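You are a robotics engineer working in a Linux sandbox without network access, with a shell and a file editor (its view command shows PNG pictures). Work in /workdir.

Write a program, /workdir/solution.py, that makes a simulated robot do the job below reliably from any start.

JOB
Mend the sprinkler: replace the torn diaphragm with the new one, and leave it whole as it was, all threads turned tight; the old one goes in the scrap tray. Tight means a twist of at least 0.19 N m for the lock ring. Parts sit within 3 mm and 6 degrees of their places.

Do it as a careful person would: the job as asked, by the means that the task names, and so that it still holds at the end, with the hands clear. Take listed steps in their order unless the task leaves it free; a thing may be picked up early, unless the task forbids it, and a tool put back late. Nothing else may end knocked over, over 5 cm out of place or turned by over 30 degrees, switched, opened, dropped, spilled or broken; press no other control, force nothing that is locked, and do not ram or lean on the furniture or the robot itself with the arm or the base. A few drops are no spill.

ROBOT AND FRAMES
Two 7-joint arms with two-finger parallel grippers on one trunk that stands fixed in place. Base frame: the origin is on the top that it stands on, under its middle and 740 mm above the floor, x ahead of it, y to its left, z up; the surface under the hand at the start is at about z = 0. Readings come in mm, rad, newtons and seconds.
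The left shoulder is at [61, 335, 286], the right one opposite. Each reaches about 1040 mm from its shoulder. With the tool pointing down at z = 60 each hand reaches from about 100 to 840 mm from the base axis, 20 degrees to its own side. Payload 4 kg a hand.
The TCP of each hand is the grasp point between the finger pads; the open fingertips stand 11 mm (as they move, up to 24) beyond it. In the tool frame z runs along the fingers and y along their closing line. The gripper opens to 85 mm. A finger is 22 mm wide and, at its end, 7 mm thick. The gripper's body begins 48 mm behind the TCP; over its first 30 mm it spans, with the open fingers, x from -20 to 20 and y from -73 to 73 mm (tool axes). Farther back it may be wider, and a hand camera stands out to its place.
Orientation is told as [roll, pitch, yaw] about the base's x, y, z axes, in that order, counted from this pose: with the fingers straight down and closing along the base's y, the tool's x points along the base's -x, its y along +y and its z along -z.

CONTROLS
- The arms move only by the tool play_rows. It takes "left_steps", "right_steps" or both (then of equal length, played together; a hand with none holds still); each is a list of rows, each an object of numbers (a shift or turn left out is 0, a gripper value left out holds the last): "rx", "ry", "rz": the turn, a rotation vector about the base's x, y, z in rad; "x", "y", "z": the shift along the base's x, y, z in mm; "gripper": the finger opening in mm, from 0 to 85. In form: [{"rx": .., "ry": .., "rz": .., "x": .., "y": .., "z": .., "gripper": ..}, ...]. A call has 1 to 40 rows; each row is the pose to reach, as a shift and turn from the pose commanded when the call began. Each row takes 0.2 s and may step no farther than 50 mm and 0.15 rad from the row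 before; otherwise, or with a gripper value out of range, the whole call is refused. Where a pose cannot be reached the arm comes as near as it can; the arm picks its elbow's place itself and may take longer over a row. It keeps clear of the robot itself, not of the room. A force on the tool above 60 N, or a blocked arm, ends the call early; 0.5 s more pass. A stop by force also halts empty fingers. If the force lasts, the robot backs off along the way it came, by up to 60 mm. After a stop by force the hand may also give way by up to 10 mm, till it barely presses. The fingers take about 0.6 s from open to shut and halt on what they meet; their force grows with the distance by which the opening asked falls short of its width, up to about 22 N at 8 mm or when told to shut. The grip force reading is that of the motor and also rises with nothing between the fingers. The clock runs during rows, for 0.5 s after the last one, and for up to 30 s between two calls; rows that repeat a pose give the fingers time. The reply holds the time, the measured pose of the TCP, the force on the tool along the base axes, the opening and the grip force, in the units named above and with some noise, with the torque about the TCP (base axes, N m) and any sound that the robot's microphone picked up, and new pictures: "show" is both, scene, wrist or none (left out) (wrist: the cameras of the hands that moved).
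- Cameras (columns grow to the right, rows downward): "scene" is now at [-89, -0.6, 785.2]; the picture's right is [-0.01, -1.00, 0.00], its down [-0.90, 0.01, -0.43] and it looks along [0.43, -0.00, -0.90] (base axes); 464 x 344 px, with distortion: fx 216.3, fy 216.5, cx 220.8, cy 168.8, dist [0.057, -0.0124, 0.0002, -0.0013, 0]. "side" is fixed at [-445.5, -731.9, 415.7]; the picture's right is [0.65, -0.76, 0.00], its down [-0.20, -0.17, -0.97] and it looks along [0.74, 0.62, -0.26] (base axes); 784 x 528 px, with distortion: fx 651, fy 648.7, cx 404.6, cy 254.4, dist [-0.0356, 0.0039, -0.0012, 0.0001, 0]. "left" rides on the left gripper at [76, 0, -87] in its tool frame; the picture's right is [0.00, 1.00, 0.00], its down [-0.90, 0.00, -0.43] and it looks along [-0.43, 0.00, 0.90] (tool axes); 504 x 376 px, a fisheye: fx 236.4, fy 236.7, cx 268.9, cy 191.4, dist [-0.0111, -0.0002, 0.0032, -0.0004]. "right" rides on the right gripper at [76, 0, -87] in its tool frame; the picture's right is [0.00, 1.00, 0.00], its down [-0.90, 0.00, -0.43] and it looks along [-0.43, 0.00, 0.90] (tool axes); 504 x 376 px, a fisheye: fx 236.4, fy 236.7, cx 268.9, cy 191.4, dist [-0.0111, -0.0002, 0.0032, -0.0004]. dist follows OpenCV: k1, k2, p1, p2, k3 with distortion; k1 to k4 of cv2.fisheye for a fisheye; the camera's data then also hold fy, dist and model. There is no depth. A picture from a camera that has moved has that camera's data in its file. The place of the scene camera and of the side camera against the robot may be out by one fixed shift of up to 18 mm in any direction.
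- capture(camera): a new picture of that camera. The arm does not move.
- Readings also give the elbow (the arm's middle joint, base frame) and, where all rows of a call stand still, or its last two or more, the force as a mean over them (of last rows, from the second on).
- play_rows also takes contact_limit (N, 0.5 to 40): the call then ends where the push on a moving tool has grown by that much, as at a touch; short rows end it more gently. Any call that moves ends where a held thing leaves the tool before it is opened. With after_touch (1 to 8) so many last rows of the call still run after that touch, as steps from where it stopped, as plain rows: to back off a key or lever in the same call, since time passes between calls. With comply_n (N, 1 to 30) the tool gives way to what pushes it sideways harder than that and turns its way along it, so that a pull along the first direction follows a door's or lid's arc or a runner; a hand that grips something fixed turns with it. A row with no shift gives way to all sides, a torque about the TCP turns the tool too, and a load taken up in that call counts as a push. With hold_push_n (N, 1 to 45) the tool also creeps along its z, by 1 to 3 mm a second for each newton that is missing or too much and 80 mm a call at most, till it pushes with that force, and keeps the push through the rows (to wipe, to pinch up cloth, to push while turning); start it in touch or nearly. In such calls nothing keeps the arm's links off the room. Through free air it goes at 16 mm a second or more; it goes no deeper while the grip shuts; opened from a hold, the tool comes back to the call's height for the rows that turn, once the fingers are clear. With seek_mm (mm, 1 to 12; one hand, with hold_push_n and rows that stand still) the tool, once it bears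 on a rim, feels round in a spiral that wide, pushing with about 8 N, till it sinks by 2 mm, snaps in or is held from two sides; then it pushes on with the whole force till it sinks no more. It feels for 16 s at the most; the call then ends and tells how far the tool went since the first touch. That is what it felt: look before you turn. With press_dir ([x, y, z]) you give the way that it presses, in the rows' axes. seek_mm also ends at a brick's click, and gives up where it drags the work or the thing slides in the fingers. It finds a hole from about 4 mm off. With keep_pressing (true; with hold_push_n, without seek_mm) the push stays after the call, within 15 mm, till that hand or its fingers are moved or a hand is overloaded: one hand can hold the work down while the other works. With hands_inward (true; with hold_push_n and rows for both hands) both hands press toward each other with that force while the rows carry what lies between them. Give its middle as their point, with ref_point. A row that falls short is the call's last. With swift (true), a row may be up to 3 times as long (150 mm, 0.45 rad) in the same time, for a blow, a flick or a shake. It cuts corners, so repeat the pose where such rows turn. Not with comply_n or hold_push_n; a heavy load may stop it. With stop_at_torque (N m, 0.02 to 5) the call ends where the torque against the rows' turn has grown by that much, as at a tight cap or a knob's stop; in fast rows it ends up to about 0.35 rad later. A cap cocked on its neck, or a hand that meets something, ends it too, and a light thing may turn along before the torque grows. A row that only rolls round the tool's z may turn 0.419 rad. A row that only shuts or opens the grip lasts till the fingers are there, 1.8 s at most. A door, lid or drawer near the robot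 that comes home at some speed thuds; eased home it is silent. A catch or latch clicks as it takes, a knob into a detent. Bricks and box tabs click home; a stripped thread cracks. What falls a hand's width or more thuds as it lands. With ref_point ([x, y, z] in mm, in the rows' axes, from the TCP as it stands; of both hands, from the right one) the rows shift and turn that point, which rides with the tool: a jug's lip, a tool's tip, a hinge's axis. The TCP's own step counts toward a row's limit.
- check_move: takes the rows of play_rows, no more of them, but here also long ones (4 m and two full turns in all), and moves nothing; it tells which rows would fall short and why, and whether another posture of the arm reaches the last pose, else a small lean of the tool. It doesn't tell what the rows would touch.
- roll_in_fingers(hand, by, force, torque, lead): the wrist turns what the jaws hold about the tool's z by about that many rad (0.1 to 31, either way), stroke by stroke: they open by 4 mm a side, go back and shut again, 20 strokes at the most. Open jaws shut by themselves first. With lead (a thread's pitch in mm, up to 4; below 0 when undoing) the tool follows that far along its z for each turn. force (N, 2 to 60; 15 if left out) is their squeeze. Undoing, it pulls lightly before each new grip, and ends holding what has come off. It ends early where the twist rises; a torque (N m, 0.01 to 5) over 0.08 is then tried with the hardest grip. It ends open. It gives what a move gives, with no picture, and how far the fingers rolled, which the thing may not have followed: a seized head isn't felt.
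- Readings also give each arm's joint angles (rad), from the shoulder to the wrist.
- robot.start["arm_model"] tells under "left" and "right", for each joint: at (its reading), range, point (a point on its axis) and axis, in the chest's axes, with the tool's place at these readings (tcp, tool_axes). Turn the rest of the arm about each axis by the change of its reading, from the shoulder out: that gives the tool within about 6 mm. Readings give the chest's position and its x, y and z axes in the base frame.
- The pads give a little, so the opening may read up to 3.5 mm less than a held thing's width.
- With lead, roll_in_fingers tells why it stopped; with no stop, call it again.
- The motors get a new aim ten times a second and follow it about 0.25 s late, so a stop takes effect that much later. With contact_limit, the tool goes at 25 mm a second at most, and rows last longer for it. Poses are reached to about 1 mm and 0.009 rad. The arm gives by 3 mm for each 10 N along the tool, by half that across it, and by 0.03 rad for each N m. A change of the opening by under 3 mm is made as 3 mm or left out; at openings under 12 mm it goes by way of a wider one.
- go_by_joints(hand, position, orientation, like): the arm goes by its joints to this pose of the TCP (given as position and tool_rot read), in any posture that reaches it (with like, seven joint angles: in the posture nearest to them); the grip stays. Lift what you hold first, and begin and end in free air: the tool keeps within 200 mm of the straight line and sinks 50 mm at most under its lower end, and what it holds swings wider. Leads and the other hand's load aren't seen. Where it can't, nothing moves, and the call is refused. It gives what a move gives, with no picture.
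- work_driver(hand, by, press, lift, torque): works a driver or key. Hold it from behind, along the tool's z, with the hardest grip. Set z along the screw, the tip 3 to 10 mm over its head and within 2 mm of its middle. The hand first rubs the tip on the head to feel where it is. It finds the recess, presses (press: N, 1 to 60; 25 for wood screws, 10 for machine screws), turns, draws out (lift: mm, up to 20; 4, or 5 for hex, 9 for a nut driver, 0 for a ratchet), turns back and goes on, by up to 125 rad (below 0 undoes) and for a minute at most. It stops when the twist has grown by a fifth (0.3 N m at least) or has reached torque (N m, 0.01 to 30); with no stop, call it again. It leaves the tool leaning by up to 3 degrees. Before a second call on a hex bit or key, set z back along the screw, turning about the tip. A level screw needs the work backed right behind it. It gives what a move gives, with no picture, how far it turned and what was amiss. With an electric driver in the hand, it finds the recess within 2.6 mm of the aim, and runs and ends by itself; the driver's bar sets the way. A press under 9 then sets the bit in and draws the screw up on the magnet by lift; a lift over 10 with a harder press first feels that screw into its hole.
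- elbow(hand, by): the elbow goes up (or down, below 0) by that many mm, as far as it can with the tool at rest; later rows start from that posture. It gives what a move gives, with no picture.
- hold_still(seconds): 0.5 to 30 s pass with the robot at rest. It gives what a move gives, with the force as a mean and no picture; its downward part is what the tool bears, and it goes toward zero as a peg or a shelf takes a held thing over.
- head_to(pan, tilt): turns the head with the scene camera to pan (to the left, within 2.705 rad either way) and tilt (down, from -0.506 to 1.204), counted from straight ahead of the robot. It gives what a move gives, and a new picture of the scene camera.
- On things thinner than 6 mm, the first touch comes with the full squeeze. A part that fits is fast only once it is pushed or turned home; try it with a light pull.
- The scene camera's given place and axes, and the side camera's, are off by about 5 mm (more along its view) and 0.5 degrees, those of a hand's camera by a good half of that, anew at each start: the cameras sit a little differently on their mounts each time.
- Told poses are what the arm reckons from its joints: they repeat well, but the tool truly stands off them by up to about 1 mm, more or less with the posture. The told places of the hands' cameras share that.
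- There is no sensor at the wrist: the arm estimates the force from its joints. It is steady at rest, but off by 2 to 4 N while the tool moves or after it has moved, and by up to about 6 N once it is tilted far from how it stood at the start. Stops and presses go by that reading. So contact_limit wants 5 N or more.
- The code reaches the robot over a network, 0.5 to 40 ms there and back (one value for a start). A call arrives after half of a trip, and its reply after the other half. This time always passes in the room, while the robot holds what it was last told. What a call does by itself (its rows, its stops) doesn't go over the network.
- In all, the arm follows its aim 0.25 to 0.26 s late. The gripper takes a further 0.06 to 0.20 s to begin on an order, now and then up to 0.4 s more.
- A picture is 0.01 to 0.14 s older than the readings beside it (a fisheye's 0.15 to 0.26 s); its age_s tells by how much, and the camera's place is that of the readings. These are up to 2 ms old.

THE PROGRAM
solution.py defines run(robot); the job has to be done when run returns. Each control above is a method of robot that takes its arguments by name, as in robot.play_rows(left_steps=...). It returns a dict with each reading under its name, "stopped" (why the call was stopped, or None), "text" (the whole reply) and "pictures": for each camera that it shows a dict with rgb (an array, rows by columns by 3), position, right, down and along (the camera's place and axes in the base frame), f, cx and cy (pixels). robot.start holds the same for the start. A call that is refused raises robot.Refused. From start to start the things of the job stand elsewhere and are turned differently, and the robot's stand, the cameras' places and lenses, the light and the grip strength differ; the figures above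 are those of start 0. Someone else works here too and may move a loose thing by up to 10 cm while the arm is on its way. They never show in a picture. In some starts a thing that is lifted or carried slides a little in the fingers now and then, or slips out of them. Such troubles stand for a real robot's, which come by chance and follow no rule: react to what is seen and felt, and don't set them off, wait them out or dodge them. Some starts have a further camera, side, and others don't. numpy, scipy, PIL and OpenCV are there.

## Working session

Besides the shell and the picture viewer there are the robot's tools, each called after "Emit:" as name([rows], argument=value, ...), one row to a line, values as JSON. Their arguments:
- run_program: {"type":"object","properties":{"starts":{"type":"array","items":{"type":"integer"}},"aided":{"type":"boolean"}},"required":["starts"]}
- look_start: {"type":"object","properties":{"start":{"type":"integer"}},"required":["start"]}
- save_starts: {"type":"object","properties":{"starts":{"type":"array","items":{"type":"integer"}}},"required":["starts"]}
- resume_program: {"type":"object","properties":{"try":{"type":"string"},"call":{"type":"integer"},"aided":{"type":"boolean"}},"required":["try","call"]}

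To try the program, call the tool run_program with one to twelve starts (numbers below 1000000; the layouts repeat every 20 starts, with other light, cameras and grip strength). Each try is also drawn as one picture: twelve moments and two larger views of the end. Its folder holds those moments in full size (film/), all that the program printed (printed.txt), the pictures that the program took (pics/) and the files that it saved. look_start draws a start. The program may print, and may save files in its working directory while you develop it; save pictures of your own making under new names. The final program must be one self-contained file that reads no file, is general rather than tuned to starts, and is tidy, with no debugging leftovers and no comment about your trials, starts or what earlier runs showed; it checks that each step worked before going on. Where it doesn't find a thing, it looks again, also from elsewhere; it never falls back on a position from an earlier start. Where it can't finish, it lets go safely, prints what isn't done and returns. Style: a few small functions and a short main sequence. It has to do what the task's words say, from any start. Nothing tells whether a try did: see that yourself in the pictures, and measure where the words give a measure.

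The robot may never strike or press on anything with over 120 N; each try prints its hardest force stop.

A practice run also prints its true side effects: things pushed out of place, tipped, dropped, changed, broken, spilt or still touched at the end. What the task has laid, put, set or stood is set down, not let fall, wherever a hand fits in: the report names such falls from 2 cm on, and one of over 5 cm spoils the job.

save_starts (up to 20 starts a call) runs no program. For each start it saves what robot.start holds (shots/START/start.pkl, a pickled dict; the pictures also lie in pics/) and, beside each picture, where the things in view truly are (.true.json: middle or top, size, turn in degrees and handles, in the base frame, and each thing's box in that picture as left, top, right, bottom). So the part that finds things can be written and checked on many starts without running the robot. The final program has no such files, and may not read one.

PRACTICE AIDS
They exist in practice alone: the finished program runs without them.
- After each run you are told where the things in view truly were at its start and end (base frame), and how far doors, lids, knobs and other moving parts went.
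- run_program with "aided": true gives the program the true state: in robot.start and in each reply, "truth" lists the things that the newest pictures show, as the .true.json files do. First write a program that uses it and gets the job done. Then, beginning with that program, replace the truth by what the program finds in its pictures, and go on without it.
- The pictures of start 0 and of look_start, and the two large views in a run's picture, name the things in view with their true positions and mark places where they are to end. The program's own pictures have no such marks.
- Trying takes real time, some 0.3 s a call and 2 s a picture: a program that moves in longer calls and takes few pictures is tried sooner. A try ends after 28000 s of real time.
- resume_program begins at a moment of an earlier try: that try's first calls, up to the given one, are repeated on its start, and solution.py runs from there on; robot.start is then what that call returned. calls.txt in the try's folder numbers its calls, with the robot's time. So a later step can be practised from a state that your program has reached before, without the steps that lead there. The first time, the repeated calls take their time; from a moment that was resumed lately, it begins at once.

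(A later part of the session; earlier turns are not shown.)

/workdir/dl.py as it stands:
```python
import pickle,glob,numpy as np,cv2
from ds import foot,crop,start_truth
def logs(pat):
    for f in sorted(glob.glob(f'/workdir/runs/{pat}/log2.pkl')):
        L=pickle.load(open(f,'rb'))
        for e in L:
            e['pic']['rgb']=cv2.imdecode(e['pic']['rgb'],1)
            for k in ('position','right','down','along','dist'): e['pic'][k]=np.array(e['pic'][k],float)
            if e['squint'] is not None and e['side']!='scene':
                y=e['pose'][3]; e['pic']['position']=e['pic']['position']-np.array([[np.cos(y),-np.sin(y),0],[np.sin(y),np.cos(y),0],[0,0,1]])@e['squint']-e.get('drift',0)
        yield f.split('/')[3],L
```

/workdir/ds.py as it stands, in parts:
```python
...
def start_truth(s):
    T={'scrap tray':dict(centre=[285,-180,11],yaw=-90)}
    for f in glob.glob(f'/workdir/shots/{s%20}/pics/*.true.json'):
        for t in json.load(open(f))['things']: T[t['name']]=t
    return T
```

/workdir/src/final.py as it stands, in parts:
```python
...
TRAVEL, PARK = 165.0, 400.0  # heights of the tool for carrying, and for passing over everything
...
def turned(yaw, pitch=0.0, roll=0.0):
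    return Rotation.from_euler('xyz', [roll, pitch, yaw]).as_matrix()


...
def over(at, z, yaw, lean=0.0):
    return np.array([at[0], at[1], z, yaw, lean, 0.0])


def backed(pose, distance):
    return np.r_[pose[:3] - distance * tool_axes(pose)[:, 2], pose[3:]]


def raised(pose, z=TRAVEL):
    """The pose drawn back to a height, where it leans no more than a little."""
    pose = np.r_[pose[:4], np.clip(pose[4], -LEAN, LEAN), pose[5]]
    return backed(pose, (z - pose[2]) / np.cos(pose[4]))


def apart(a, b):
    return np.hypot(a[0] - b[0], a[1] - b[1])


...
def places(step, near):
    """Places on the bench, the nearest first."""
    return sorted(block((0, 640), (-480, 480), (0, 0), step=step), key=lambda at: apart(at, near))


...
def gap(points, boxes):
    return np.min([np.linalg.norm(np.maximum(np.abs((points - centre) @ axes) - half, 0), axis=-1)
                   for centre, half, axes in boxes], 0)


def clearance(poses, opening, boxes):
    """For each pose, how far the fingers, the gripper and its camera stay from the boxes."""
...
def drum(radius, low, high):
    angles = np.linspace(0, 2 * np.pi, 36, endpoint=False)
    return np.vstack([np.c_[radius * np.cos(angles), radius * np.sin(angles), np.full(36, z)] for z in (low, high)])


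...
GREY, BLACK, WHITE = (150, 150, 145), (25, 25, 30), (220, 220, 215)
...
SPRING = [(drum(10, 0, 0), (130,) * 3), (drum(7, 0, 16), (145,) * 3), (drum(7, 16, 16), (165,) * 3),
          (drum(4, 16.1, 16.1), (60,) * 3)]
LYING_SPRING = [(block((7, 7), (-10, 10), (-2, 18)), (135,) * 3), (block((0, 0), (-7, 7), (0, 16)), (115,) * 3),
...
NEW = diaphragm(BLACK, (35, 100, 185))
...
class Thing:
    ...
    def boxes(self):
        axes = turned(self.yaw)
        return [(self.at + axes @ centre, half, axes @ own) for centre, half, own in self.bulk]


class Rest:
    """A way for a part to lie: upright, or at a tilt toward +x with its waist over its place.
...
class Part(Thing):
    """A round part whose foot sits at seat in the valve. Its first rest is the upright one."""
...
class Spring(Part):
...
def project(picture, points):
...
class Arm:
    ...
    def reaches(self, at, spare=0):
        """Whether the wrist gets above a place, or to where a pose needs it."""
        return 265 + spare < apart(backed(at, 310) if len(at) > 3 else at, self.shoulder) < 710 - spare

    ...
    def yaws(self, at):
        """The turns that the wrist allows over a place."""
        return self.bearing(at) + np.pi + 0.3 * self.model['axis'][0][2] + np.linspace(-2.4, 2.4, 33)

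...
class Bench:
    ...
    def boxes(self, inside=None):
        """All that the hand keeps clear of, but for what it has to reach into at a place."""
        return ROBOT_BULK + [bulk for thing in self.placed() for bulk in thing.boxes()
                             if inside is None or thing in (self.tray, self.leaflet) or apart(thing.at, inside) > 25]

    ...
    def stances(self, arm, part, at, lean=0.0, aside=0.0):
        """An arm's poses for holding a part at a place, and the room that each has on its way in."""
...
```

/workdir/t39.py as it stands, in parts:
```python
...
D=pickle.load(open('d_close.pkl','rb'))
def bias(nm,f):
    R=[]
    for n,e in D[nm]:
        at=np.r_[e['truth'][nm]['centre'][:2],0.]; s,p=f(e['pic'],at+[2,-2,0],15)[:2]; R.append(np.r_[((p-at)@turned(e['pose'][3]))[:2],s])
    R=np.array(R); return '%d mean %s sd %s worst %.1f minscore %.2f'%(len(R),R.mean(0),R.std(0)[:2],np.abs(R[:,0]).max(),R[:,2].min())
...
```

```bash
cd /workdir && cat t39.py && cat src/dev.py && cat build.sh && cat rep.sh && ls
```

```text
# bias of close sightings in the hand's axes
import t25,os
from t25 import *
if not os.path.exists('d_close.pkl'):
    D=collections.defaultdict(list)
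    for n,L in logs('03[13]_*'):
        for e in L:
            if e['pose'] is None or not e['tag'].endswith('sight') or abs(e['pose'][4])>.05 or e['pose'][2]>115: continue
            for nm in('lock ring','valve bonnet','valve spring','diaphragm'):
                t=e['truth'].get(nm)
                if t and t['tilt']<3 and t['foot_top_z'][0]<2 and apart(t['centre'],e['pose'])<8: D[nm].append((n,e))
    pickle.dump(D,open('d_close.pkl','wb'))
D=pickle.load(open('d_close.pkl','rb'))
def bias(nm,f):
    R=[]
    for n,e in D[nm]:
        at=np.r_[e['truth'][nm]['centre'][:2],0.]; s,p=f(e['pic'],at+[2,-2,0],15)[:2]; R.append(np.r_[((p-at)@turned(e['pose'][3]))[:2],s])
    R=np.array(R); return '%d mean %s sd %s worst %.1f minscore %.2f'%(len(R),R.mean(0),R.std(0)[:2],np.abs(R[:,0]).max(),R[:,2].min())
if __name__=='__main__':
    b=Bench(Stub)
    for nm,p in (('lock ring',b.ring),('valve bonnet',b.bonnet),('valve spring',b.spring),('diaphragm',b.new)):
        p.rests=p.rests[:1]; print(nm,bias(nm,p.match))


# ================================================================ development logging
import pickle, time, traceback, json
np.set_printoptions(precision=2, suppress=True, linewidth=200)
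VERBOSE = False
CHAOS = 0.0
_rng = np.random.default_rng()
_LOG, _TXT, _T = [], [], dict(truth={}, depth=0, time=0, bench=None)
_NAMES = {'lock ring': 'lock ring', 'bonnet': 'valve bonnet', 'spring': 'valve spring', 'torn diaphragm': 'torn diaphragm', 'new diaphragm': 'diaphragm', 'scrap tray': 'scrap tray'}
def _say(*a):
    _TXT.append('%6.1f ' % _T['time'] + '  ' * _T['depth'] + ' '.join(str(x) for x in a))
def _show(x):
    if isinstance(x, Thing): return x.name
    if isinstance(x, Arm): return x.side
    if isinstance(x, Bench): return ''
    if isinstance(x, Rest): return 'tilt%d' % np.degrees(x.tilt)
    if isinstance(x, dict): return 'pic'
    if isinstance(x, (float, np.floating)): return '%.2f' % x
    if isinstance(x, (list, tuple, set)):
        if len(x) and isinstance(list(x)[0], tuple): return 'solids'
        return '(' + ','.join(_show(y) for y in x) + ')'
    return str(x)
def _wrap(f, name, quiet=False):
    def g(*a, **k):
        if not quiet: _say(name, *[_show(x) for x in a])
        _T['depth'] += 1
        try:
            r = f(*a, **k)
        except Exception as e:
            _T['depth'] -= 1; _say('!!', name, type(e).__name__, str(e)[:150]); raise
        _T['depth'] -= 1
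        if r is not None: _say('=', name, _show(r))
        return r
    return g
for _n in 'survey centre sight hunt take lower let_go lay_aside tray_floor check_below bring unscrew twist_home screw_down lock leave'.split():
    if _n in globals(): globals()[_n] = _wrap(globals()[_n], _n)
search = _wrap(search, 'search', True)
_match, _ranked = match, ranked
def match(*a, **k):
    r = _match(*a, **k)
    if len(a) == 4 and a[3] in (35, 10): _say('= fit %.2f' % r[0], r[1])
    return r
def _mw(_pm):
    def _m(self, pic, at, span):
        r = _pm(self, pic, at, span)
        if span == 15 and traceback.extract_stack()[-2].name == 'sight': _say('= fit %.2f' % r[0], r[1], 'rest %d heading %d' % (self.rests.index(r[3]), np.degrees(r[2])) if r[3] is not self.rests[0] else '')
        return r
    return _m
for _c in (Part, Ring, Spring, Bonnet): _c.match = _mw(_c.match)
def ranked(m):
    r = _ranked(m)
    if traceback.extract_stack()[-2].name in ('spy', 'tray_floor'): _say('= best', *[_show(x) for x in r[:2]])
    return r
for _n in 'swing door'.split(): setattr(Bench, _n, _wrap(getattr(Bench, _n), _n, True))
_route = Bench.route
def _r(self, arm, goal):
    r = _route(self, arm, goal)
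    if len(r) > 1: _say('VIA', arm.pose, r[0], r[1])
    return r
Bench.route = _r
_init = Bench.__init__
def _i(self, robot): _init(self, robot); _T['bench'] = self
Bench.__init__ = _i
def _foot(t): return np.array([*t['centre'][:2], t['foot_top_z'][0]], float)
class _Spy:
    def __init__(s, robot): s._r = robot; s.start = robot.start; s.Refused = robot.Refused
    def __getattr__(s, name):
        def call(**k):
            b = _T['bench']; arm = b.busy if b else None
            before = arm.read('joint angles') if arm else None
            drop = False
            if name == 'play_rows' and b.held and len(k) == 1 and arm.pose[2] > 110 and 'gripper' not in k[arm.side + '_steps'][0] and _T.get('drops', 0) < 5 and not b.held.fallen and _rng.random() < CHAOS:
                rows = k[arm.side + '_steps']; rows = rows[:_rng.integers(0, len(rows))] or [dict(x=0., y=0., z=0.)]
                a = _rng.uniform(0, 6.28); v = _rng.uniform(8, 22); w = min(85, b.held.rest.width + 25)
                if arm.pose[2] + rows[-1]['z'] > 130:
                    rows = rows + [dict(rows[-1], x=rows[-1]['x'] + v * n * np.cos(a), y=rows[-1]['y'] + v * n * np.sin(a), gripper=w) for n in (1, 2)]
                    k = {arm.side + '_steps': rows}; drop = True; _T['drops'] = _T.get('drops', 0) + 1
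            try:
                r = getattr(s._r, name)(**k)
                if drop: r = dict(r, stopped='chaos: the held thing left the tool'); _say('DROP', b.held.name)
            except s.Refused as e:
                _say('REFUSED', name, str(e)[:150]); raise
            _T['time'] = r.get('time', _T['time']); _T['calls'] = _T.get('calls', 0) + 1
            ex = [l for l in r['text'].split('\n') if l.strip() and not l.startswith(('left_', 'right_', 'chest', 'head', 'time', 'stops so far', 'stopped in')) and 'joints allow' not in l and 'changed by as much' not in l]
            if ex and name != 'capture': _say('NOTE', name, [e[:150] for e in ex])
            if name == 'go_by_joints' and arm and k['hand'] == arm.side and k['position'][2] < 300:
                d = np.abs(np.array(r[arm.side + '_joint angles']) - before).max()
                if d > 0.4: _say('POSTURE', '%.2f' % d, before, np.array(r[arm.side + '_joint angles']), arm.side)
            if name == 'play_rows' and arm:
                rows = k.get(arm.side + '_steps', [{}]); g = lambda n: np.array(r[arm.side + '_' + n])
                opts = {o: v for o, v in k.items() if not o.endswith('_steps')}
                if VERBOSE and arm.pose[2] < 100 or opts or r['stopped'] or (0 < abs(rows[-1].get('rz', 0)) < 0.03 and arm.pose[2] < 100) or ('gripper' in rows[0] and 66 < arm.pose[2] < 84):
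                    _say('. #%d' % _T['calls'], list(opts.values()) or rows[0].get('gripper', ''), np.array([rows[-1].get(c, 0) for c in ('x', 'y', 'z', 'rz')]) if VERBOSE else '', 'STOP ' + r['stopped'].split(': ')[-1][:22] if r['stopped'] else '', g('position'), 'yaw %.3f' % g('tool_rot')[2], 'w', g('width'), 'F', g('contact_force'), 'Tz', g('torque')[2])
            if name == 'capture':
                cam = k['camera']; T = {t['name']: t for t in r.get('truth', [])}
                stack = [f.name for f in traceback.extract_stack() if f.name not in ('g', 'call', 'picture')]
                held = {p.name: None if p.at is None else p.at.copy() for p in b.parts}; held['things'] = [(t.at.copy(), t.yaw) if t.at is not None else None for t in (b.valve, b.tray, b.leaflet)]
                pic = dict(r['pictures'][cam]); pic['rgb'] = cv2.imencode('.png', pic['rgb'])[1]
                _LOG.append(dict(tag='/'.join(stack[-2:]), pic=pic, truth=T, side=cam, time=_T['time'], pose=arm.pose.copy() if arm else None, squint=arm.squint.copy() if arm else None, drift=arm.drift.copy() if arm else None, parts=held, call=_T['calls'], depth=list(_TXT[-3:])))
                _say('PIC', len(_LOG) - 1, '#%d' % _T['calls'], cam, *['%s%s%s' % (n.split()[-1][:3] if 'torn' not in n else 'torn', _foot(t).astype(int).tolist(), '/%d' % t['tilt'] if t['tilt'] > 2 else '') for n, t in T.items() if n in _NAMES.values()])
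            return r
        return call
_run = run
def run(robot):
    t0 = time.process_time()
    try:
        _run(_Spy(robot))
    except Exception:
        _say(traceback.format_exc()); print(traceback.format_exc()[-700:])
    finally:
        b = _T['bench']
        _say('END cpu %.0f' % (time.process_time() - t0), 'valve', b.valve.at, 'squint', [a.squint for a in b.arms], b.arms[0].side)
        pickle.dump(_LOG, open('log2.pkl', 'wb')); open('trace.txt', 'w').write('\n'.join(_TXT) + '\n')
#!/bin/bash
cd /workdir; cat src/final.py src/dev.py $2 > solution.py; sed -i "s/^CHAOS = .*/CHAOS = ${1:-0.0}/" solution.py; python3 -m py_compile solution.py
#!/bin/bash
# one line of events for each run
for d in /workdir/runs/$1*/; do python3 - "$d" <<'P'
import sys,re
d=sys.argv[1]
try: T=open(d+'trace.txt').read().split('\n')
except: print(d,'no trace'); sys.exit()
out=[]; seat=[]; fits=[]; part=''; goal=''
for l in T:
    w=l.split()
    if len(w)<2: continue
    if w[1]=='lower': part=w[3][:3]; goal=float(re.findall(r'([-\d.]+)\s*\]',l)[0])
    if w[1]=='=' and w[2]=='lower':
        if goal>40: seat.append('%s%+.1f'%(part,float(w[3])))
        elif abs(float(w[3]))>2: out.append('%s-down%+.1f'%(part,float(w[3])))
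    if w[1]=='=' and w[2]=='fit': fits.append(float(w[3]))
    if w[1]=='!!' and w[2] in('take','lower','let_go','tray_floor','unscrew','screw_down','centre','survey','hunt'): out.append('%s:%s@%s'%(w[2],w[3],w[0]))
    if w[1]=='hunt': out.append('HUNT-'+w[2])
    if w[1] in('NOTE','REFUSED'): out.append(' '.join(w[:12])[:110])
    if w[1]=='=' and w[2] in('screw_down',) and w[3]!='True': out.append('SCREW-FAIL')
    if w[1]=='END': end=' '.join(w[0:1]+w[5:8]+w[-1:])
    if 'Traceback' in l: out.append('CRASH')
print(d.split('/')[-2],end,'minfit %.2f'%min(fits,default=0),'|',*seat,'|',*out)
P
done
__pycache__
build.sh
cam.py
d_close.pkl
d_diaphragm.pkl
d_lock_ring.pkl
d_tray.pkl
d_valve.pkl
d_valve_bonnet.pkl
dl.py
ds.py
e1.py
e10.py
e11.py
e12.py
e2.py
e3.py
e4.py
e5.py
e6.py
e7.py
e8.py
e9.py
fits.py
lib0.py
montage.py
o1.txt
o10a.txt
o10b.txt
o2.txt
o30a.txt
o30b.txt
o35a.txt
pics
rep.sh
runs
shots
solution.py
src
start0
t1.py
t10.py
t11.py
t12.py
t13.py
t14.py
t15.py
t16.py
t17.py
t18.py
t19.py
t2.py
t20.pkl
t20.py
t21.py
t22.py
t22b.py
t23.py
t24.py
t25.py
t26.py
t27.py
t28.py
t29.py
t3.py
t30.py
t31.py
t32.py
t33.py
t34.py
t35.py
t36.py
t37.py
t38.py
t39.py
t4.py
t5.py
t6.py
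t7.py
t8.py
t9.py
tr.py
v
```

```bash
cd /workdir && cat t25.py && cat > t40.py <<'E'
from t39 import *
tiles=[]
for n,e in D['valve spring'][::max(1,len(D['valve spring'])//12)][:12]:
    pic=e['pic']; t=e['truth']['valve spring']; at=np.r_[t['centre'][:2],0.]
    u,v=project(pic,at+[0,0,8]); u,v=int(u),int(v); R=26;S=6
    im=cv2.resize(pic['rgb'][v-R:v+R,u-R:u+R],None,fx=S,fy=S,interpolation=cv2.INTER_CUBIC)
    if len(tiles)%2:
      for r,z,c in((7,0,(255,0,0)),(7,t['foot_top_z'][1],(0,255,0))):
        a,b=project(pic,drum(r,z,z)[:36]+at); cv2.polylines(im,[np.int32(np.c_[a-u+R+.5,b-v+R+.5]*S)],True,c,1)
    tiles.append(im)
print(t)
cv2.imwrite('v/s.png',np.vstack([np.hstack(tiles[i:i+4]) for i in(0,4,8)])[...,::-1])
E
python3 t40.py
```

```text
# glitter detector for the spring
from dl import *
import sys,collections,os
exec(open('src/final.py').read())
np.set_printoptions(precision=2,suppress=True,linewidth=220)
class Stub: start=pickle.load(open('shots/0/start.pkl','rb'))
BOARD=False
def bench_of(n,e,skip):
    b=Bench(Stub); N={'lock ring':b.ring,'valve bonnet':b.bonnet,'valve spring':b.spring,'torn diaphragm':b.torn,'diaphragm':b.new}
    T=start_truth(int(n.split('start')[1])%20)
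    for th,m in ((b.valve,'lock ring'),(b.tray,'scrap tray'),(b.leaflet,'leaflet')):
        t=e['truth'].get(m,T[m]) if th is b.tray else T[m]
        th.at=np.r_[t['centre'][:2],0.]; th.yaw=np.radians(t['yaw'])
    for m,p in N.items():
        t=e['truth'].get(m); p.at=None if not t or m==skip else np.r_[t['centre'][:2],max(0,t['foot_top_z'][0])]
    return b
def data(name):
    f='d_%s.pkl'%name.replace(' ','_')
    if os.path.exists(f): return pickle.load(open(f,'rb'))
    TR,FA=[],[]
    for n,L in logs('0[23][0-9]_*'):
        E=[e for e in L if e['pose'] is not None and e['side']!='scene']; c=collections.Counter()
        for e in E:
            t=e['truth'].get(name); mid=(e['pose'][:3]+e['pic']['position'])/2; close=e['pose'][2]<140
            if t and 0<t['centre'][2]<35 and (apart(t['centre'],backed(e['pose'],(8-e['pose'][2])/np.cos(e['pose'][4])))<25 if close else apart(t['centre'],mid)<110):
                k=(close,10<t['tilt']<170); c[k]+=1
                if c[k]<=12: TR.append((n,e))
        H=[e for e in E if e['pose'][2]>150 and 'spy' in e['tag']]; FA+=[(n,e) for e in H[::max(1,len(H)//10)]]
    pickle.dump((TR,FA),open(f,'wb')); return TR,FA
def evaluate(name,f,show=False):
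    TR,FA=data(name); R=collections.defaultdict(list); F=[]
    for n,e in TR:
        t=e['truth'][name]; b=bench_of(n,e,name); at=b.floor(np.r_[t['centre'][:2],0.])
        s,p=f(e['pic'],at+[5,-5,0],15)[:2]
        near=gap(at[None]+[0,0,5],b.boxes())[0]<22
        R['close' if e['pose'][2]<140 else 'far','lying' if 10<t['tilt']<170 else 'up','near' if near else 'tray' if at[2]==4 else ''].append((s,apart(p,at)))
    for k in sorted(R):
        v=np.array(R[k]); print('  ',*k,len(v),'score',np.percentile(v[:,0],[0,10,50]),'pos',np.percentile(v[:,1],[50,90,100]))
    for n,e in FA:
        b=bench_of(n,e,name); t=e['truth'].get(name); pic=e['pic']; mid=(e['pose'][:3]+pic['position'])/2
        for step in block((-100,100),(-100,100),(0,0),step=50):
            s,at=f(pic,b.floor(mid+step),25)[:2]
            if b.floor(at)[2]==at[2] and (at[2]<12 or BOARD) and apart(at,mid)<125 and at[0]<620 and abs(at[1])<440 and (not t or apart(at,t['centre'])>40) and gap(np.linspace(at+[0,0,15],pic['position']),b.boxes()).min()>=2: F.append((s,pic,at))
    F.sort(key=lambda x:-x[0]); print('   false',len(FA),np.array([x[0] for x in F])[[0,1,2,5,10,20,40]])
    if show:
        from montage import montage
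        cv2.imwrite('v/a.png',montage([cv2.resize(crop(p,a+[0,0,8],30,2),(120,120)) for s,p,a in F[:30]],10))
if __name__=='__main__':
  for s1,s2,r,pw in ((2,1.5,7,1),(1.2,1.5,7,1),(3,1.5,7,1),(2,1.5,7,.5),(2,2.5,7,1)):
    print(s1,s2,r,pw); C={}
    def f(pic,at,span):
        if id(pic) not in C:
            C.clear(); g=np.float32(pic['rgb']).mean(2); fine=cv2.GaussianBlur(np.abs(g-cv2.GaussianBlur(g,(0,0),s1)),(0,0),s2)
            C[id(pic)]=dict(pic,rgb=np.dstack([-120*(fine/12)**pw]*3))
        return match(C[id(pic)],[(drum(r,3,12),BLACK)],at,span)
    evaluate('valve spring',f)
{'name': 'valve spring', 'centre': [300.0, 80.0, 8.0], 'size': [14.0, 14.0, 16.0], 'yaw': 159.0, 'tilt': 0, 'foot_top_z': [0.0, 16.0]}
```

View /workdir/v/s.png

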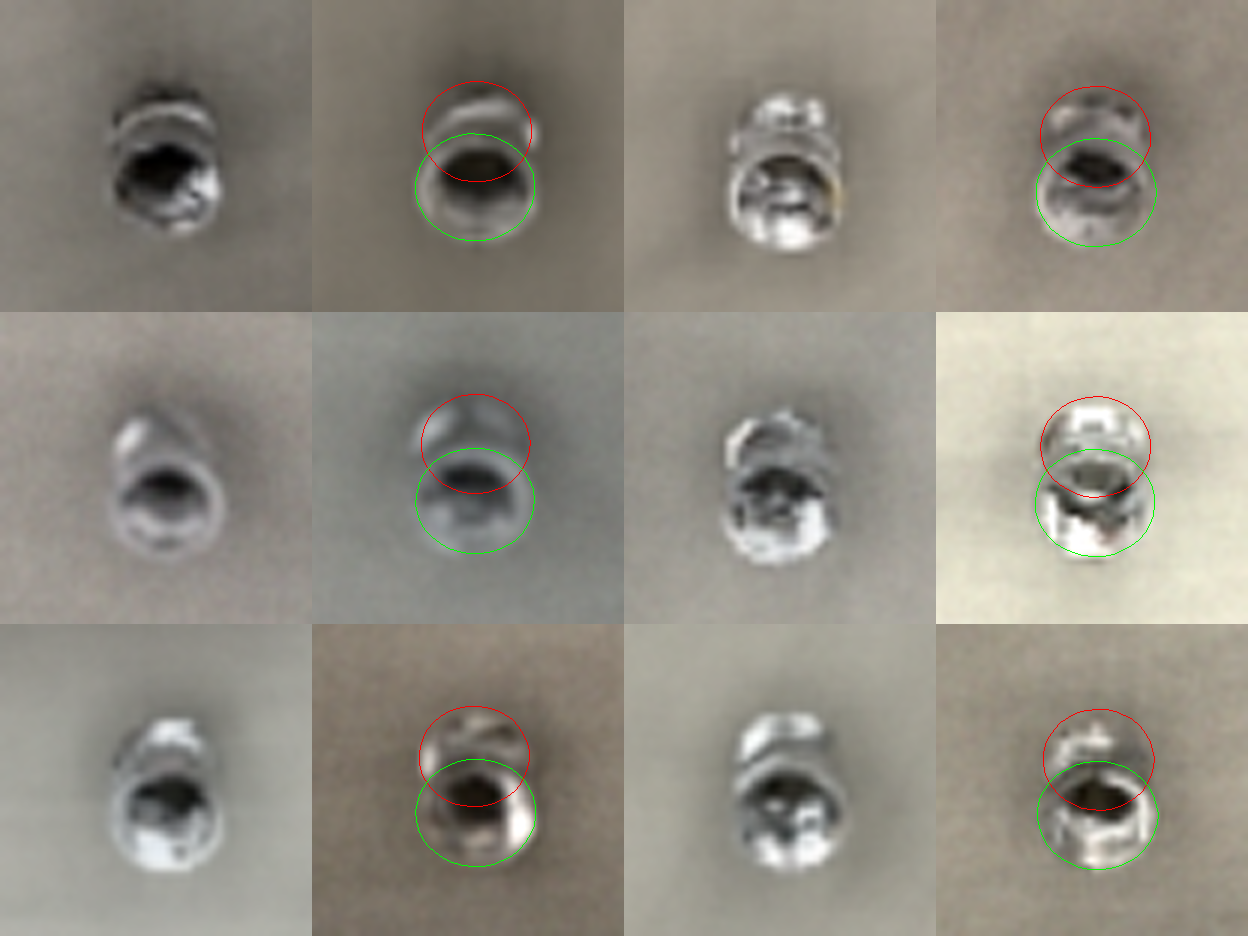

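```bash
cd /workdir && cat > t41.py <<'E'
from t39 import *
for r,z in ((4,16.1),(4,13),(4,12),(4,11.5),(3.5,12),(3.5,11.5),(3.5,11)):
    S=[(drum(10,0,0),(130,)*3),(drum(7,0,16),(145,)*3),(drum(7,16,16),(165,)*3),(drum(r,z,z),(60,)*3)]
    p=Spring('spring',73,Rest(S,14,27)); print(r,z,bias('valve spring',p.match))
for nm,S in (('base',NEW),('a',[(drum(22,0,3),BLACK),(drum(6,3,15),(35,100,185)),(drum(4,15,22),(35,100,185))]),('b',[(drum(22,0,4),BLACK),(drum(6,3,15),(35,100,185)),(drum(4,15,23),(35,100,185))])):
    p=Part('n',58,Rest(S,12,29.5)); print(nm,bias('diaphragm',p.match))
E
python3 t41.py
```

```text
4 16.1 56 mean [-2.28 -0.14  0.82] sd [0.65 0.83] worst 4.4 minscore 0.71
4 13 56 mean [-0.67 -0.1   0.83] sd [0.64 0.79] worst 2.7 minscore 0.73
4 12 56 mean [-0.18 -0.09  0.84] sd [0.65 0.79] worst 2.3 minscore 0.74
4 11.5 56 mean [ 0.06 -0.1   0.84] sd [0.64 0.78] worst 2.0 minscore 0.74
3.5 12 56 mean [-0.16 -0.05  0.83] sd [0.65 0.77] worst 2.2 minscore 0.73
3.5 11.5 56 mean [ 0.08 -0.07  0.83] sd [0.64 0.77] worst 2.0 minscore 0.73
3.5 11 56 mean [ 0.33 -0.07  0.83] sd [0.65 0.75] worst 1.8 minscore 0.73
base 44 mean [0.55 0.1  0.86] sd [0.7  0.57] worst 2.5 minscore 0.79
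a 44 mean [0.55 0.1  0.86] sd [0.7  0.57] worst 2.5 minscore 0.79
b 44 mean [0.19 0.11 0.86] sd [0.69 0.57] worst 2.1 minscore 0.77
```

```bash
cd /workdir && ./rep.sh 031 | cut -c1-260; ./rep.sh 033 | cut -c1-330
```

```text
031_start63 497.0 [420.34 39.63 0. right minfit 0.60 | new+0.0 spr-2.7 bon-0.8 loc+0.1 |
031_start65 485.5 [310.23 70.35 0. left minfit 0.61 | new+0.1 spr-2.9 bon-0.6 loc+0.4 |
031_start66 553.0 [160.11 119.87 0. right minfit 0.53 | new+0.0 spr-2.1 bon+0.6 loc-0.6 |
031_start68 492.8 [259.87 68.94 0. left minfit 0.54 | new-0.6 spr+0.0 bon-0.5 loc-0.4 |
031_start70 526.0 [260.09 69.88 0. left minfit 0.57 | new+3.2 new-0.2 spr-0.5 bon-0.2 loc+0.1 |
031_start72 626.7 [210.5 20.02 0. left minfit 0.55 | new+0.2 spr-1.0 bon-0.2 loc-0.2 | HUNT-new
031_start73 564.2 [210.3 69.89 0. left minfit 0.55 | new+3.8 new-0.2 spr-3.0 bon-0.2 loc+0.4 | take:Lost@419.2 HUNT-lock
031_start74 492.9 [260.16 119.88 0. left minfit 0.53 | new-0.3 spr-2.5 bon-0.5 loc-0.4 |
031_start76 796.1 [110.05 19.56 0. left minfit 0.54 | new+3.6 new-0.4 spr-2.0 bon-0.7 loc-0.2 | take:Lost@460.0 HUNT-spring
031_start77 492.2 [209.56 169.72 0. right minfit 0.52 | new+0.1 spr-1.9 bon-0.1 loc-0.2 |
031_start79 487.1 [210.21 70.24 0. left minfit 0.54 | new+0.2 spr-4.0 bon+0.0 loc+0.9 |
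031_start83 547.8 [420.32 39.73 0. left minfit 0.56 | new+0.2 spr-2.2 bon-0.3 loc+0.5 | take:Lost@269.5 HUNT-new
033_start100 524.0 [160.1 20.22 0. left minfit 0.53 | new+0.1 spr-2.4 bon+0.0 loc-0.3 | tor-down+2.1
033_start101 532.3 [259.9 120.35 0. left minfit 0.51 | new+2.9 new+0.3 spr-1.2 bon-0.6 loc-0.4 |
033_start102 514.0 [160.1 19.93 0. left minfit 0.10 | new-0.2 spr-0.5 bon+0.4 loc+5.9 | 285.2 NOTE play_rows ['heard: thud'] lower:Lost@286.5 HUNT-new take:Lost@420.3 HUNT-lock lower:Unfinished@502.2 lower:Unfinished@503.2
033_start104 514.2 [260.12 120.22 0. left minfit 0.48 | new-0.2 spr-2.4 bon-0.2 loc+0.1 |
033_start107 545.7 [160.1 70.48 0. left minfit 0.55 | new+0.4 spr+2.8 spr-2.5 bon-0.1 loc+0.0 |
033_start109 535.8 [309.74 69.91 0. left minfit 0.55 | new+3.7 new-0.3 spr-3.3 bon+0.0 loc+0.3 |
033_start111 554.1 [160.41 120.03 0. right minfit 0.56 | new+0.3 spr-2.0 bon+0.0 loc+0.1 |
033_start112 1234.4 [210.47 20.01 0. left minfit 0.46 | new-1.1 spr+4.2 spr+4.5 spr+3.7 | HUNT-new new-down+2.4 spr-down-2.3 517.9 NOTE play_rows ['heard: thud'] lower:Lost@519.0 HUNT-spring hunt:Unfinished@1220.0
033_start115 485.6 [259.76 120.19 0. left minfit 0.53 | new-0.1 spr-2.9 bon-0.5 loc+0.3 |
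033_start116 636.4 [109.75 20.36 0. left minfit 0.52 | new+0.2 spr-2.3 bon-0.5 loc-0.1 |
033_start117 553.8 [210.42 170.52 0. right minfit 0.14 | new+0.2 spr-2.3 bon+2.2 loc+0.4 | take:Lost@346.8 HUNT-bonnet
033_start118 377.1 [110.01 -30.09 0. left minfit 0.55 | | bon-down+38.7 311.5 NOTE play_rows ['heard: thud'] lower:Lost@312.8 HUNT-spring take:Blocked@373.3
```

```bash
cd /workdir && sed -i 's/(drum(4, 16.1, 16.1), (60,) \* 3)/(drum(4, 11.5, 11.5), (60,) * 3)/' src/final.py && grep -n "11.5" src/final.py; python3 tr.py 033_start118 290 380 | cut -c1-220 | head -60
```

```text
132:          (drum(4, 11.5, 11.5), (60,) * 3)]
  290.7 = fit 0.89 [460.69 -179.82 0.] P8 #180 bon[460, -180, 0]
290.7 bring spring
307.6 = take (left,0.00)
311.5 NOTE play_rows ['heard: thud']
312.8 !! lower Lost
  341.9 = fit 0.70 [-90.6 -149.68 0.] rest 1 heading 300 P11 #212 spr[-90, -149, -3]/90
  351.4 = fit 0.69 [-89.68 -148.61 0.] rest 1 heading 300 P12 #220 spr[-90, -149, -3]/90
  352.8 hunt 2 views 0.61 last ['0.61'] 0.61,[-79.32 -143.95 0.],0.00,tilt0)  P12 #220 spr[-90, -149, -3]/90
352.8 bring torn diaphragm scrap tray
373.3 !! take Blocked no way out for the left arm
373.3 !! bring Blocked no way out for the left arm
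```

```bash
cd /workdir && python3 tr.py 033_start112 505 640 | cut -c1-220 | head -70
```

```text
  513.4 lower  -> 3.70
517.9 NOTE play_rows ['heard: thud']
519.0 !! lower Lost
```

```bash
cd /workdir && tail -45 runs/033_start118/trace.txt | cut -c1-200; echo; awk '$1>=513 && $1<=600' runs/033_start112/trace.txt | cut -c1-220 | head -60
```

```text
 252.4       = door [520.    80.   165.     2.92   0.     0.  ]
 265.0       = door [120.   -40.   165.     2.91   0.     0.  ]
 277.6       . #170 [6]  STOP the force on the tool  [600.1  18.8  73.7] yaw 2.922 w 34.7 F [0.5 1.5 0.3] Tz 0.22
 277.6     = lower 38.70
 277.6     lower  left bonnet [ 460. -180.    0.] 0.00
 287.4       . #176 [6]  STOP the force on the tool  [ 460.  -180.1   34.2] yaw 2.983 w 34.7 F [1.  1.8 1.2] Tz 0.2
 287.4     = lower -0.80
 287.4     let_go  left bonnet [ 460. -180.    0.]
 288.7       sight  left bonnet [ 460.   -180.1    34.2     2.98   -0.      0.  ]
 290.7         PIC 8 #180 left dia[-5, -208, 0] bon[460, -180, 0] rin[360, -220, 0] tra[235, -230, 0]
 290.7         = fit 0.89 [ 460.69 -179.82    0.  ] 
 290.7 bring  spring
 290.7   take  spring (left,right)
 292.1     VIA [ 460.47 -179.65  165.      2.98   -0.      0.  ] [ 320.   -280.    165.      2.95    0.      0.  ] [110.01 -30.09 165.     2.91   0.     0.  ]
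 304.3     . #187 [10]   [109.9 -30.1  99.5] yaw 2.906 w 25.9 F [-0.4 -2.   0.9] Tz 0.14
 307.6   = take (left,0.00)
 307.6   lay_aside  left spring (left) 0.00
 307.6     lower  left spring [   0. -140.    0.] 0.00
 311.5       NOTE play_rows ['heard: thud']
 311.5       . #192   STOP the held thing left th [  17.3 -121.8  165.1] yaw 2.314 w 0.0 F [-0.6  1.  -0.4] Tz 0.05
 312.8     !! lower Lost 
 312.8   !! lay_aside Lost 
 312.8   hunt  spring
 318.6     PIC 9 #199 left dia[-5, -208, 0] spr[-90, -149, -3]/90 bon[460, -180, 0] rin[360, -220, 0] torn[110, -30, 58] tra[235, -230, 0]
 318.6     = best (0.40,[  58.92 -113.9     0.  ],0.00,tilt0) (0.40,[ 58.61 -30.2    0.  ],0.00,tilt0)
 328.1     PIC 10 #205 left dia[-5, -208, 0] spr[-90, -149, -3]/90 bon[460, -180, 0] rin[360, -220, 0] torn[110, -30, 58] tra[235, -230, 0]
 328.1     = best (0.61,[ -79.32 -143.95    0.  ],0.00,tilt0) (0.42,[ 72.31 -31.04  12.  ],0.00,tilt0)
 328.1     = swing (1.43,3.38)
 340.0     sight  left spring [ -79.32 -143.95   27.      1.43    0.      0.  ]
 341.9       PIC 11 #212 left dia[-5, -208, 0] spr[-90, -149, -3]/90 bon[460, -180, 0] rin[360, -220, 0] torn[110, -30, 58] tra[235, -230, 0]
 341.9       = fit 0.70 [ -90.6  -149.68    0.  ] rest 1 heading 300
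 348.0     sight  left spring [ -89.7  -155.79   29.49    1.72   -0.35    0.  ]
 350.4       . #218    [ -90.3 -149.2   78.4] yaw 1.716 w 38.3 F [-1.5  0.  -0.7] Tz 0.2
 351.4       PIC 12 #220 left dia[-5, -208, 0] spr[-90, -149, -3]/90 bon[460, -180, 0] rin[360, -220, 0] torn[110, -30, 58] tra[235, -230, 0]
 351.4       = fit 0.69 [ -89.68 -148.61    0.  ] rest 1 heading 300
 352.8       . #221    [ -86.6 -172.9   77.7] yaw 1.714 w 38.3 F [ 0.8 -0.3 -2. ] Tz 0.1
 352.8 bring  torn diaphragm scrap tray
 352.8   take  torn diaphragm (left,right)
 354.2     = door [120.   -40.   165.     2.91   0.     0.  ]
 373.3     !! door Blocked no way out for the left arm
 373.3   !! take Blocked no way out for the left arm
 373.3 !! bring Blocked no way out for the left arm
 373.3 leave 
 377.1   !! door Blocked no way out for the left arm
 377.1 END cpu 64 valve [110.01 -30.09   0.  ] squint [array([ 2.23, -0.05,  0.  ]), array([0., 0., 0.])] left

 513.4     . #321 [6]  STOP the force on the tool  [210.7  19.7 103.7] yaw 1.721 w 13.6 F [-0.8  0.2  3.3] Tz 0.15
 513.4   = lower 3.70
 513.4   lay_aside  left spring (left) 0.00
 513.4     lower  left spring [300.  80.   0.] 0.00
 517.9       NOTE play_rows ['heard: thud']
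 517.9       . #323   STOP the held thing left th [299.4  80.6 164.4] yaw -0.211 w 0.0 F [-1.4  0.2  1.9] Tz -0.03
 519.0     !! lower Lost 
 519.0   !! lay_aside Lost 
 519.0   hunt  spring
 526.3     PIC 25 #330 left dia[210, 20, 58] spr[333, 40, -2]/90 bon[100, -120, 0] rin[200, -240, 0] torn[336, -178, 4] tra[335, -181, 0]
 526.3     = best (0.50,[332.55  42.33   0.  ],0.52,tilt90) (0.49,[329.49  41.12   0.  ],0.52,tilt90)
 535.4     PIC 26 #336 left dia[210, 20, 58] spr[333, 40, -2]/90 bon[100, -120, 0] rin[200, -240, 0] torn[336, -178, 4] tra[335, -181, 0]
 535.4     = best (0.51,[266.08 168.82   0.  ],0.00,tilt0) (0.48,[338.79  40.39   0.  ],0.00,tilt0)
 546.6     PIC 27 #342 left dia[210, 20, 58] spr[333, 40, -2]/90 bon[100, -120, 0] rin[200, -240, 0] torn[336, -178, 4] tra[335, -181, 0]
 546.6     = best (0.55,[339.58  32.99   0.  ],0.00,tilt0) (0.54,[339.62  32.86   0.  ],0.00,tilt0)
 546.6     = door [200.   120.   165.     2.31   0.     0.  ]
 552.8     = door [320.     0.   165.     1.79   0.     0.  ]
 572.5     PIC 28 #353 right dia[210, 20, 58] spr[333, 40, -2]/90 bon[100, -120, 0] rin[200, -240, 0] torn[336, -178, 4] tra[335, -181, 0]
 572.5     = best (0.53,[332.5   44.73   0.  ],0.52,tilt90) (0.45,[171.34 111.13  12.  ],0.00,tilt0)
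 582.2     PIC 29 #359 right dia[210, 20, 58] spr[333, 40, -2]/90 bon[100, -120, 0] rin[200, -240, 0] torn[336, -178, 4] tra[335, -181, 0]
 582.2     = best (0.42,[321.8  -48.63   0.  ],0.00,tilt0) (0.41,[241.58 -52.93  12.  ],0.00,tilt0)
 593.1     PIC 30 #365 right dia[210, 20, 58] spr[333, 40, -2]/90 bon[100, -120, 0] rin[200, -240, 0] torn[336, -178, 4] tra[335, -181, 0]
 593.1     = best (0.42,[268.62 175.38   0.  ],0.00,tilt0) (0.42,[353.05 190.16   0.  ],0.00,tilt0)
```

```bash
cd /workdir && cat > t42.py <<'E'
from t25 import *
for n,idx in (('033_start112',(25,26,27,28)),('033_start118',(9,10,11))):
    L=dict(logs(n))[n]; ims=[]
    for i in idx: ims.append(L[i]['pic']['rgb'][...,::-1])
    e=L[idx[-1]]; print(e['parts'])
    if len(ims)==3: ims.append(ims[0]*0)
    cv2.imwrite('v/%s.png'%n[-3:],np.vstack([np.hstack(ims[:2]),np.hstack(ims[2:])]))
E
python3 t42.py;  awk '$1>=600' runs/033_start112/trace.txt | grep -v "PIC\|door" | cut -c1-160 | awk 'NR<=12'
```

```text
{'lock ring': array([ 200.76, -240.98,    0.  ]), 'bonnet': array([  99.84, -120.28,    0.  ]), 'spring': None, 'torn diaphragm': array([ 336.43, -176.1 ,    4.  ]), 'new diaphragm': array([210.47,  20.01,  58.  ]), 'things': [(array([210.47,  20.01,   0.  ]), np.float64(4.71)), (array([ 336.2 , -177.51,    0.  ]), np.float64(1.56)), (array([454.43, 123.43,   0.  ]), np.float64(4.6))]}
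{'lock ring': array([ 361.3 , -220.15,    0.  ]), 'bonnet': array([ 460.69, -179.82,    0.  ]), 'spring': array([ -79.32, -143.95,    0.  ]), 'torn diaphragm': array([109.63, -29.64,  58.  ]), 'new diaphragm': array([  -5.44, -208.  ,    0.  ]), 'things': [(array([110.01, -30.09,   0.  ]), np.float64(4.71)), (array([ 236.92, -229.57,    0.  ]), np.float64(1.56)), (array([320.39,  88.28,   0.  ]), np.float64(4.63))]}
 603.9     = best (0.41,[260.34 108.17  12.  ],0.00,tilt0) (0.41,[357.33 200.62   0.  ],1.57,tilt90)
 614.0     = best (0.46,[168.06 109.21  12.  ],0.00,tilt0) (0.44,[167.43 111.4   12.  ],0.00,tilt0)
 625.3     = best (0.59,[337.28 -80.82   0.  ],0.00,tilt0) (0.45,[401.08 -92.87   0.  ],0.00,tilt0)
 632.3     VIA [ 320.   -120.    165.      1.72    0.      0.  ] [ 320.   -120.    165.      6.24    0.      0.  ] [426.67 240.   165.     6.24   0.     0.  ]
 645.6     POSTURE 0.79 [ 0.78  1.22 -1.18  0.57  1.06  1.67  1.8 ] [ 0.9   1.07 -0.39  0.58  0.34  1.52  1.98] right
 647.5     = best (0.44,[357.15 172.4    0.  ],0.00,tilt0) (0.43,[357.14 172.09   0.  ],0.00,tilt0)
 663.5     POSTURE 0.78 [ 1.76  0.26  0.4   2.09 -0.13  0.81 -1.96] [ 1.12  0.29 -0.38  2.06  0.14  0.82 -2.25] right
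 665.4     = best (0.46,[167.44  87.96  12.  ],0.00,tilt0) (0.41,[167.62  20.6   12.  ],0.00,tilt0)
 691.1     = best (0.46,[ 293.64 -233.85    4.  ],0.00,tilt0) (0.46,[ 294.07 -234.03    4.  ],0.00,tilt0)
 701.5     = best (0.45,[ 504.2  -103.18    0.  ],0.00,tilt0) (0.45,[384.8  -90.86   0.  ],0.00,tilt0)
 712.6     = best (0.40,[154.74 -40.16   0.  ],0.00,tilt0) (0.37,[ 195.81 -207.65    0.  ],0.00,tilt0)
 740.6     = best (0.30,[216.82 368.6    0.  ],1.57,tilt90) (0.28,[284.34 389.93   0.  ],1.57,tilt90)
```

View /workdir/v/112.png

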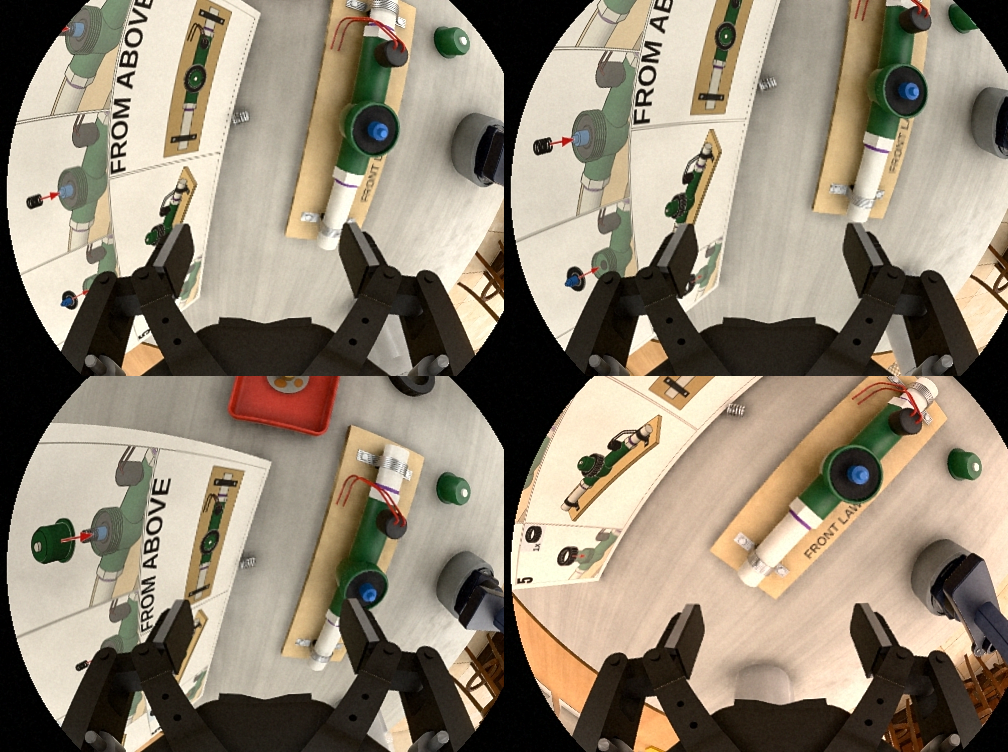

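View /workdir/v/118.png

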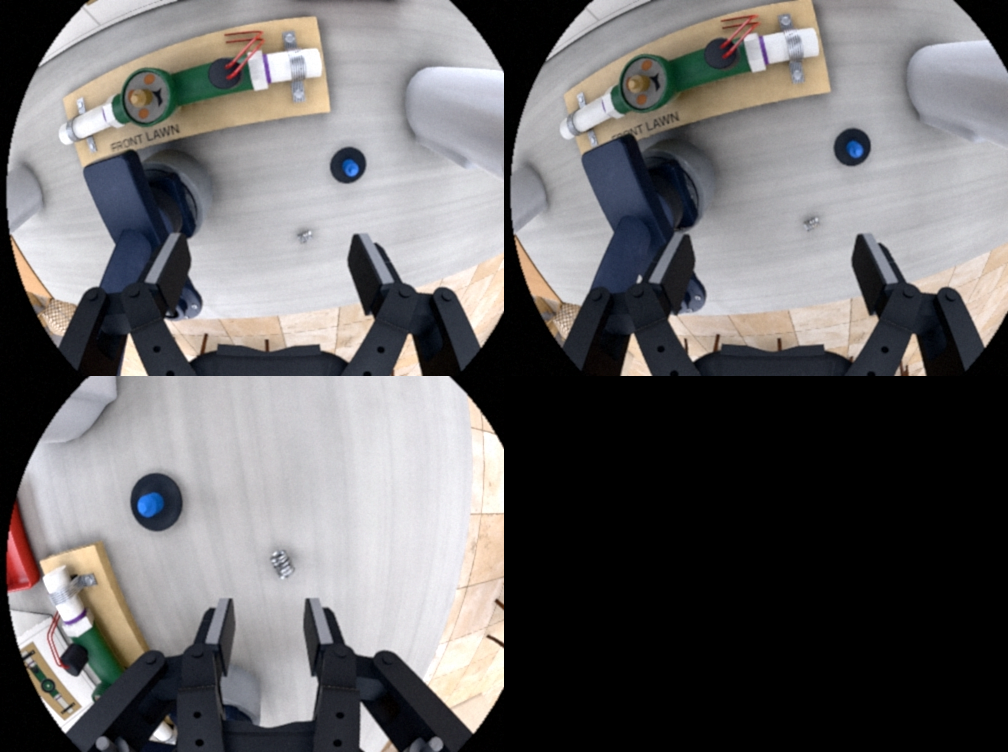

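```bash
cd /workdir && cat > t43.py <<'E'
from t25 import *
def rebuild(n,i):
    e=dict(logs(n))[n][i]; b=Bench(Stub)
    for t,v in zip((b.valve,b.tray,b.leaflet),e['parts']['things']): t.at,t.yaw=v
    for p in b.parts: p.at=e['parts'][p.name]
    return b,e
if __name__=='__main__':
    b,e=rebuild('033_start118',12); arm=b.arms[0]; arm.reply=dict(arm.reply,left_width=38.)
    p=raised(np.array([-89.7,-155.79,29.49,1.72,-.35,0])); print(p, clearance([p],38,b.boxes()), apart(backed(p,310),arm.shoulder), arm.yaws(p)[[0,-1]])
    for at in places(40,p)[:400]:
        if 280<apart(at,arm.shoulder)<540:
            d=over(at,TRAVEL,np.clip(p[3],*arm.yaws(at)[[0,-1]])); poses=np.linspace(p,d,12)
            up=clearance(np.linspace(d,raised(d,PARK),6),85,b.boxes()).min()
            if up>30 and apart(at,p)<300: print(at, 'way %.0f'%clearance(poses,38,b.boxes()).min(), 'up %.0f'%up, all(arm.reaches(q,-10) for q in poses))
    b,e=rebuild('033_start112',25); print('leaflet',b.leaflet.at,b.leaflet.yaw,start_truth(12)['leaflet'])
    s=b.spring; s.at=np.array([333,41,0.]); s.rest=s.rests[1]; s.heading=.52
    print(gap(s.at[None]+[0,0,3],b.leaflet.boxes()))
    for lean in (0,.35,-.35):
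      for aside in (0,8,-8):
        for arm in b.arms:
            z=s.rest.hold-18+11*abs(lean); poses=[backed(over(s.at+aside*turned(y)[:,0],z,y,lean),18) for y in arm.yaws(s.at)]
            c=clearance(poses,38,b.boxes(s.at)); print(lean,aside,arm.side,'%.1f at yaw %.2f'%(c.max(),poses[c.argmax()][3]), '%.1f'%b.stances(arm,s,s.at,lean,aside)[1].max())
E
python3 t43.py
```

```text
[ -82.35 -204.71  165.      1.72   -0.35    0.  ] [12.27] 652.2169708757731 [-1.39  3.41]
[   0. -120.    0.] way 0 up 44 True
[  40. -120.    0.] way 0 up 41 True
[  80. -120.    0.] way 0 up 41 True
[ 80. -80.   0.] way 0 up 42 True
[ 120. -120.    0.] way 0 up 41 True
[120. -80.   0.] way 0 up 41 True
[ 160. -120.    0.] way 0 up 41 True
[160. -80.   0.] way 0 up 41 True
[ 200. -160.    0.] way 0 up 32 True
[160. -40.   0.] way 0 up 43 True
leaflet [454.43 123.43   0.  ] 4.6 {'name': 'leaflet', 'centre': [449.0, 121.0, 133.0], 'size': [420.0, 193.0, 265.0], 'yaw': -96.0, 'tilt': 0, 'foot_top_z': [0.0, 265.0], 'box': [120, 123, 424, 288]}
[10.55]
0 0 left 0.0 at yaw -0.37 0.0
0 0 right 0.0 at yaw 1.98 0.0
0 8 left 0.0 at yaw -0.37 0.0
0 8 right 0.0 at yaw 1.98 0.0
0 -8 left 4.7 at yaw -0.07 4.7
0 -8 right 4.7 at yaw 6.18 4.7
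0.35 0 left 1.4 at yaw 3.08 0.0
0.35 0 right 2.5 at yaw 3.03 0.0
0.35 8 left 3.5 at yaw 2.78 0.0
0.35 8 right 2.4 at yaw 2.73 0.0
0.35 -8 left 0.0 at yaw -0.37 0.0
0.35 -8 right 0.1 at yaw 6.18 0.0
-0.35 0 left 0.0 at yaw -0.37 0.0
-0.35 0 right 0.0 at yaw 1.98 0.0
-0.35 8 left 0.0 at yaw -0.37 0.0
-0.35 8 right 0.0 at yaw 1.98 0.0
-0.35 -8 left 3.3 at yaw -0.37 0.0
-0.35 -8 right 2.6 at yaw 5.88 0.0
```

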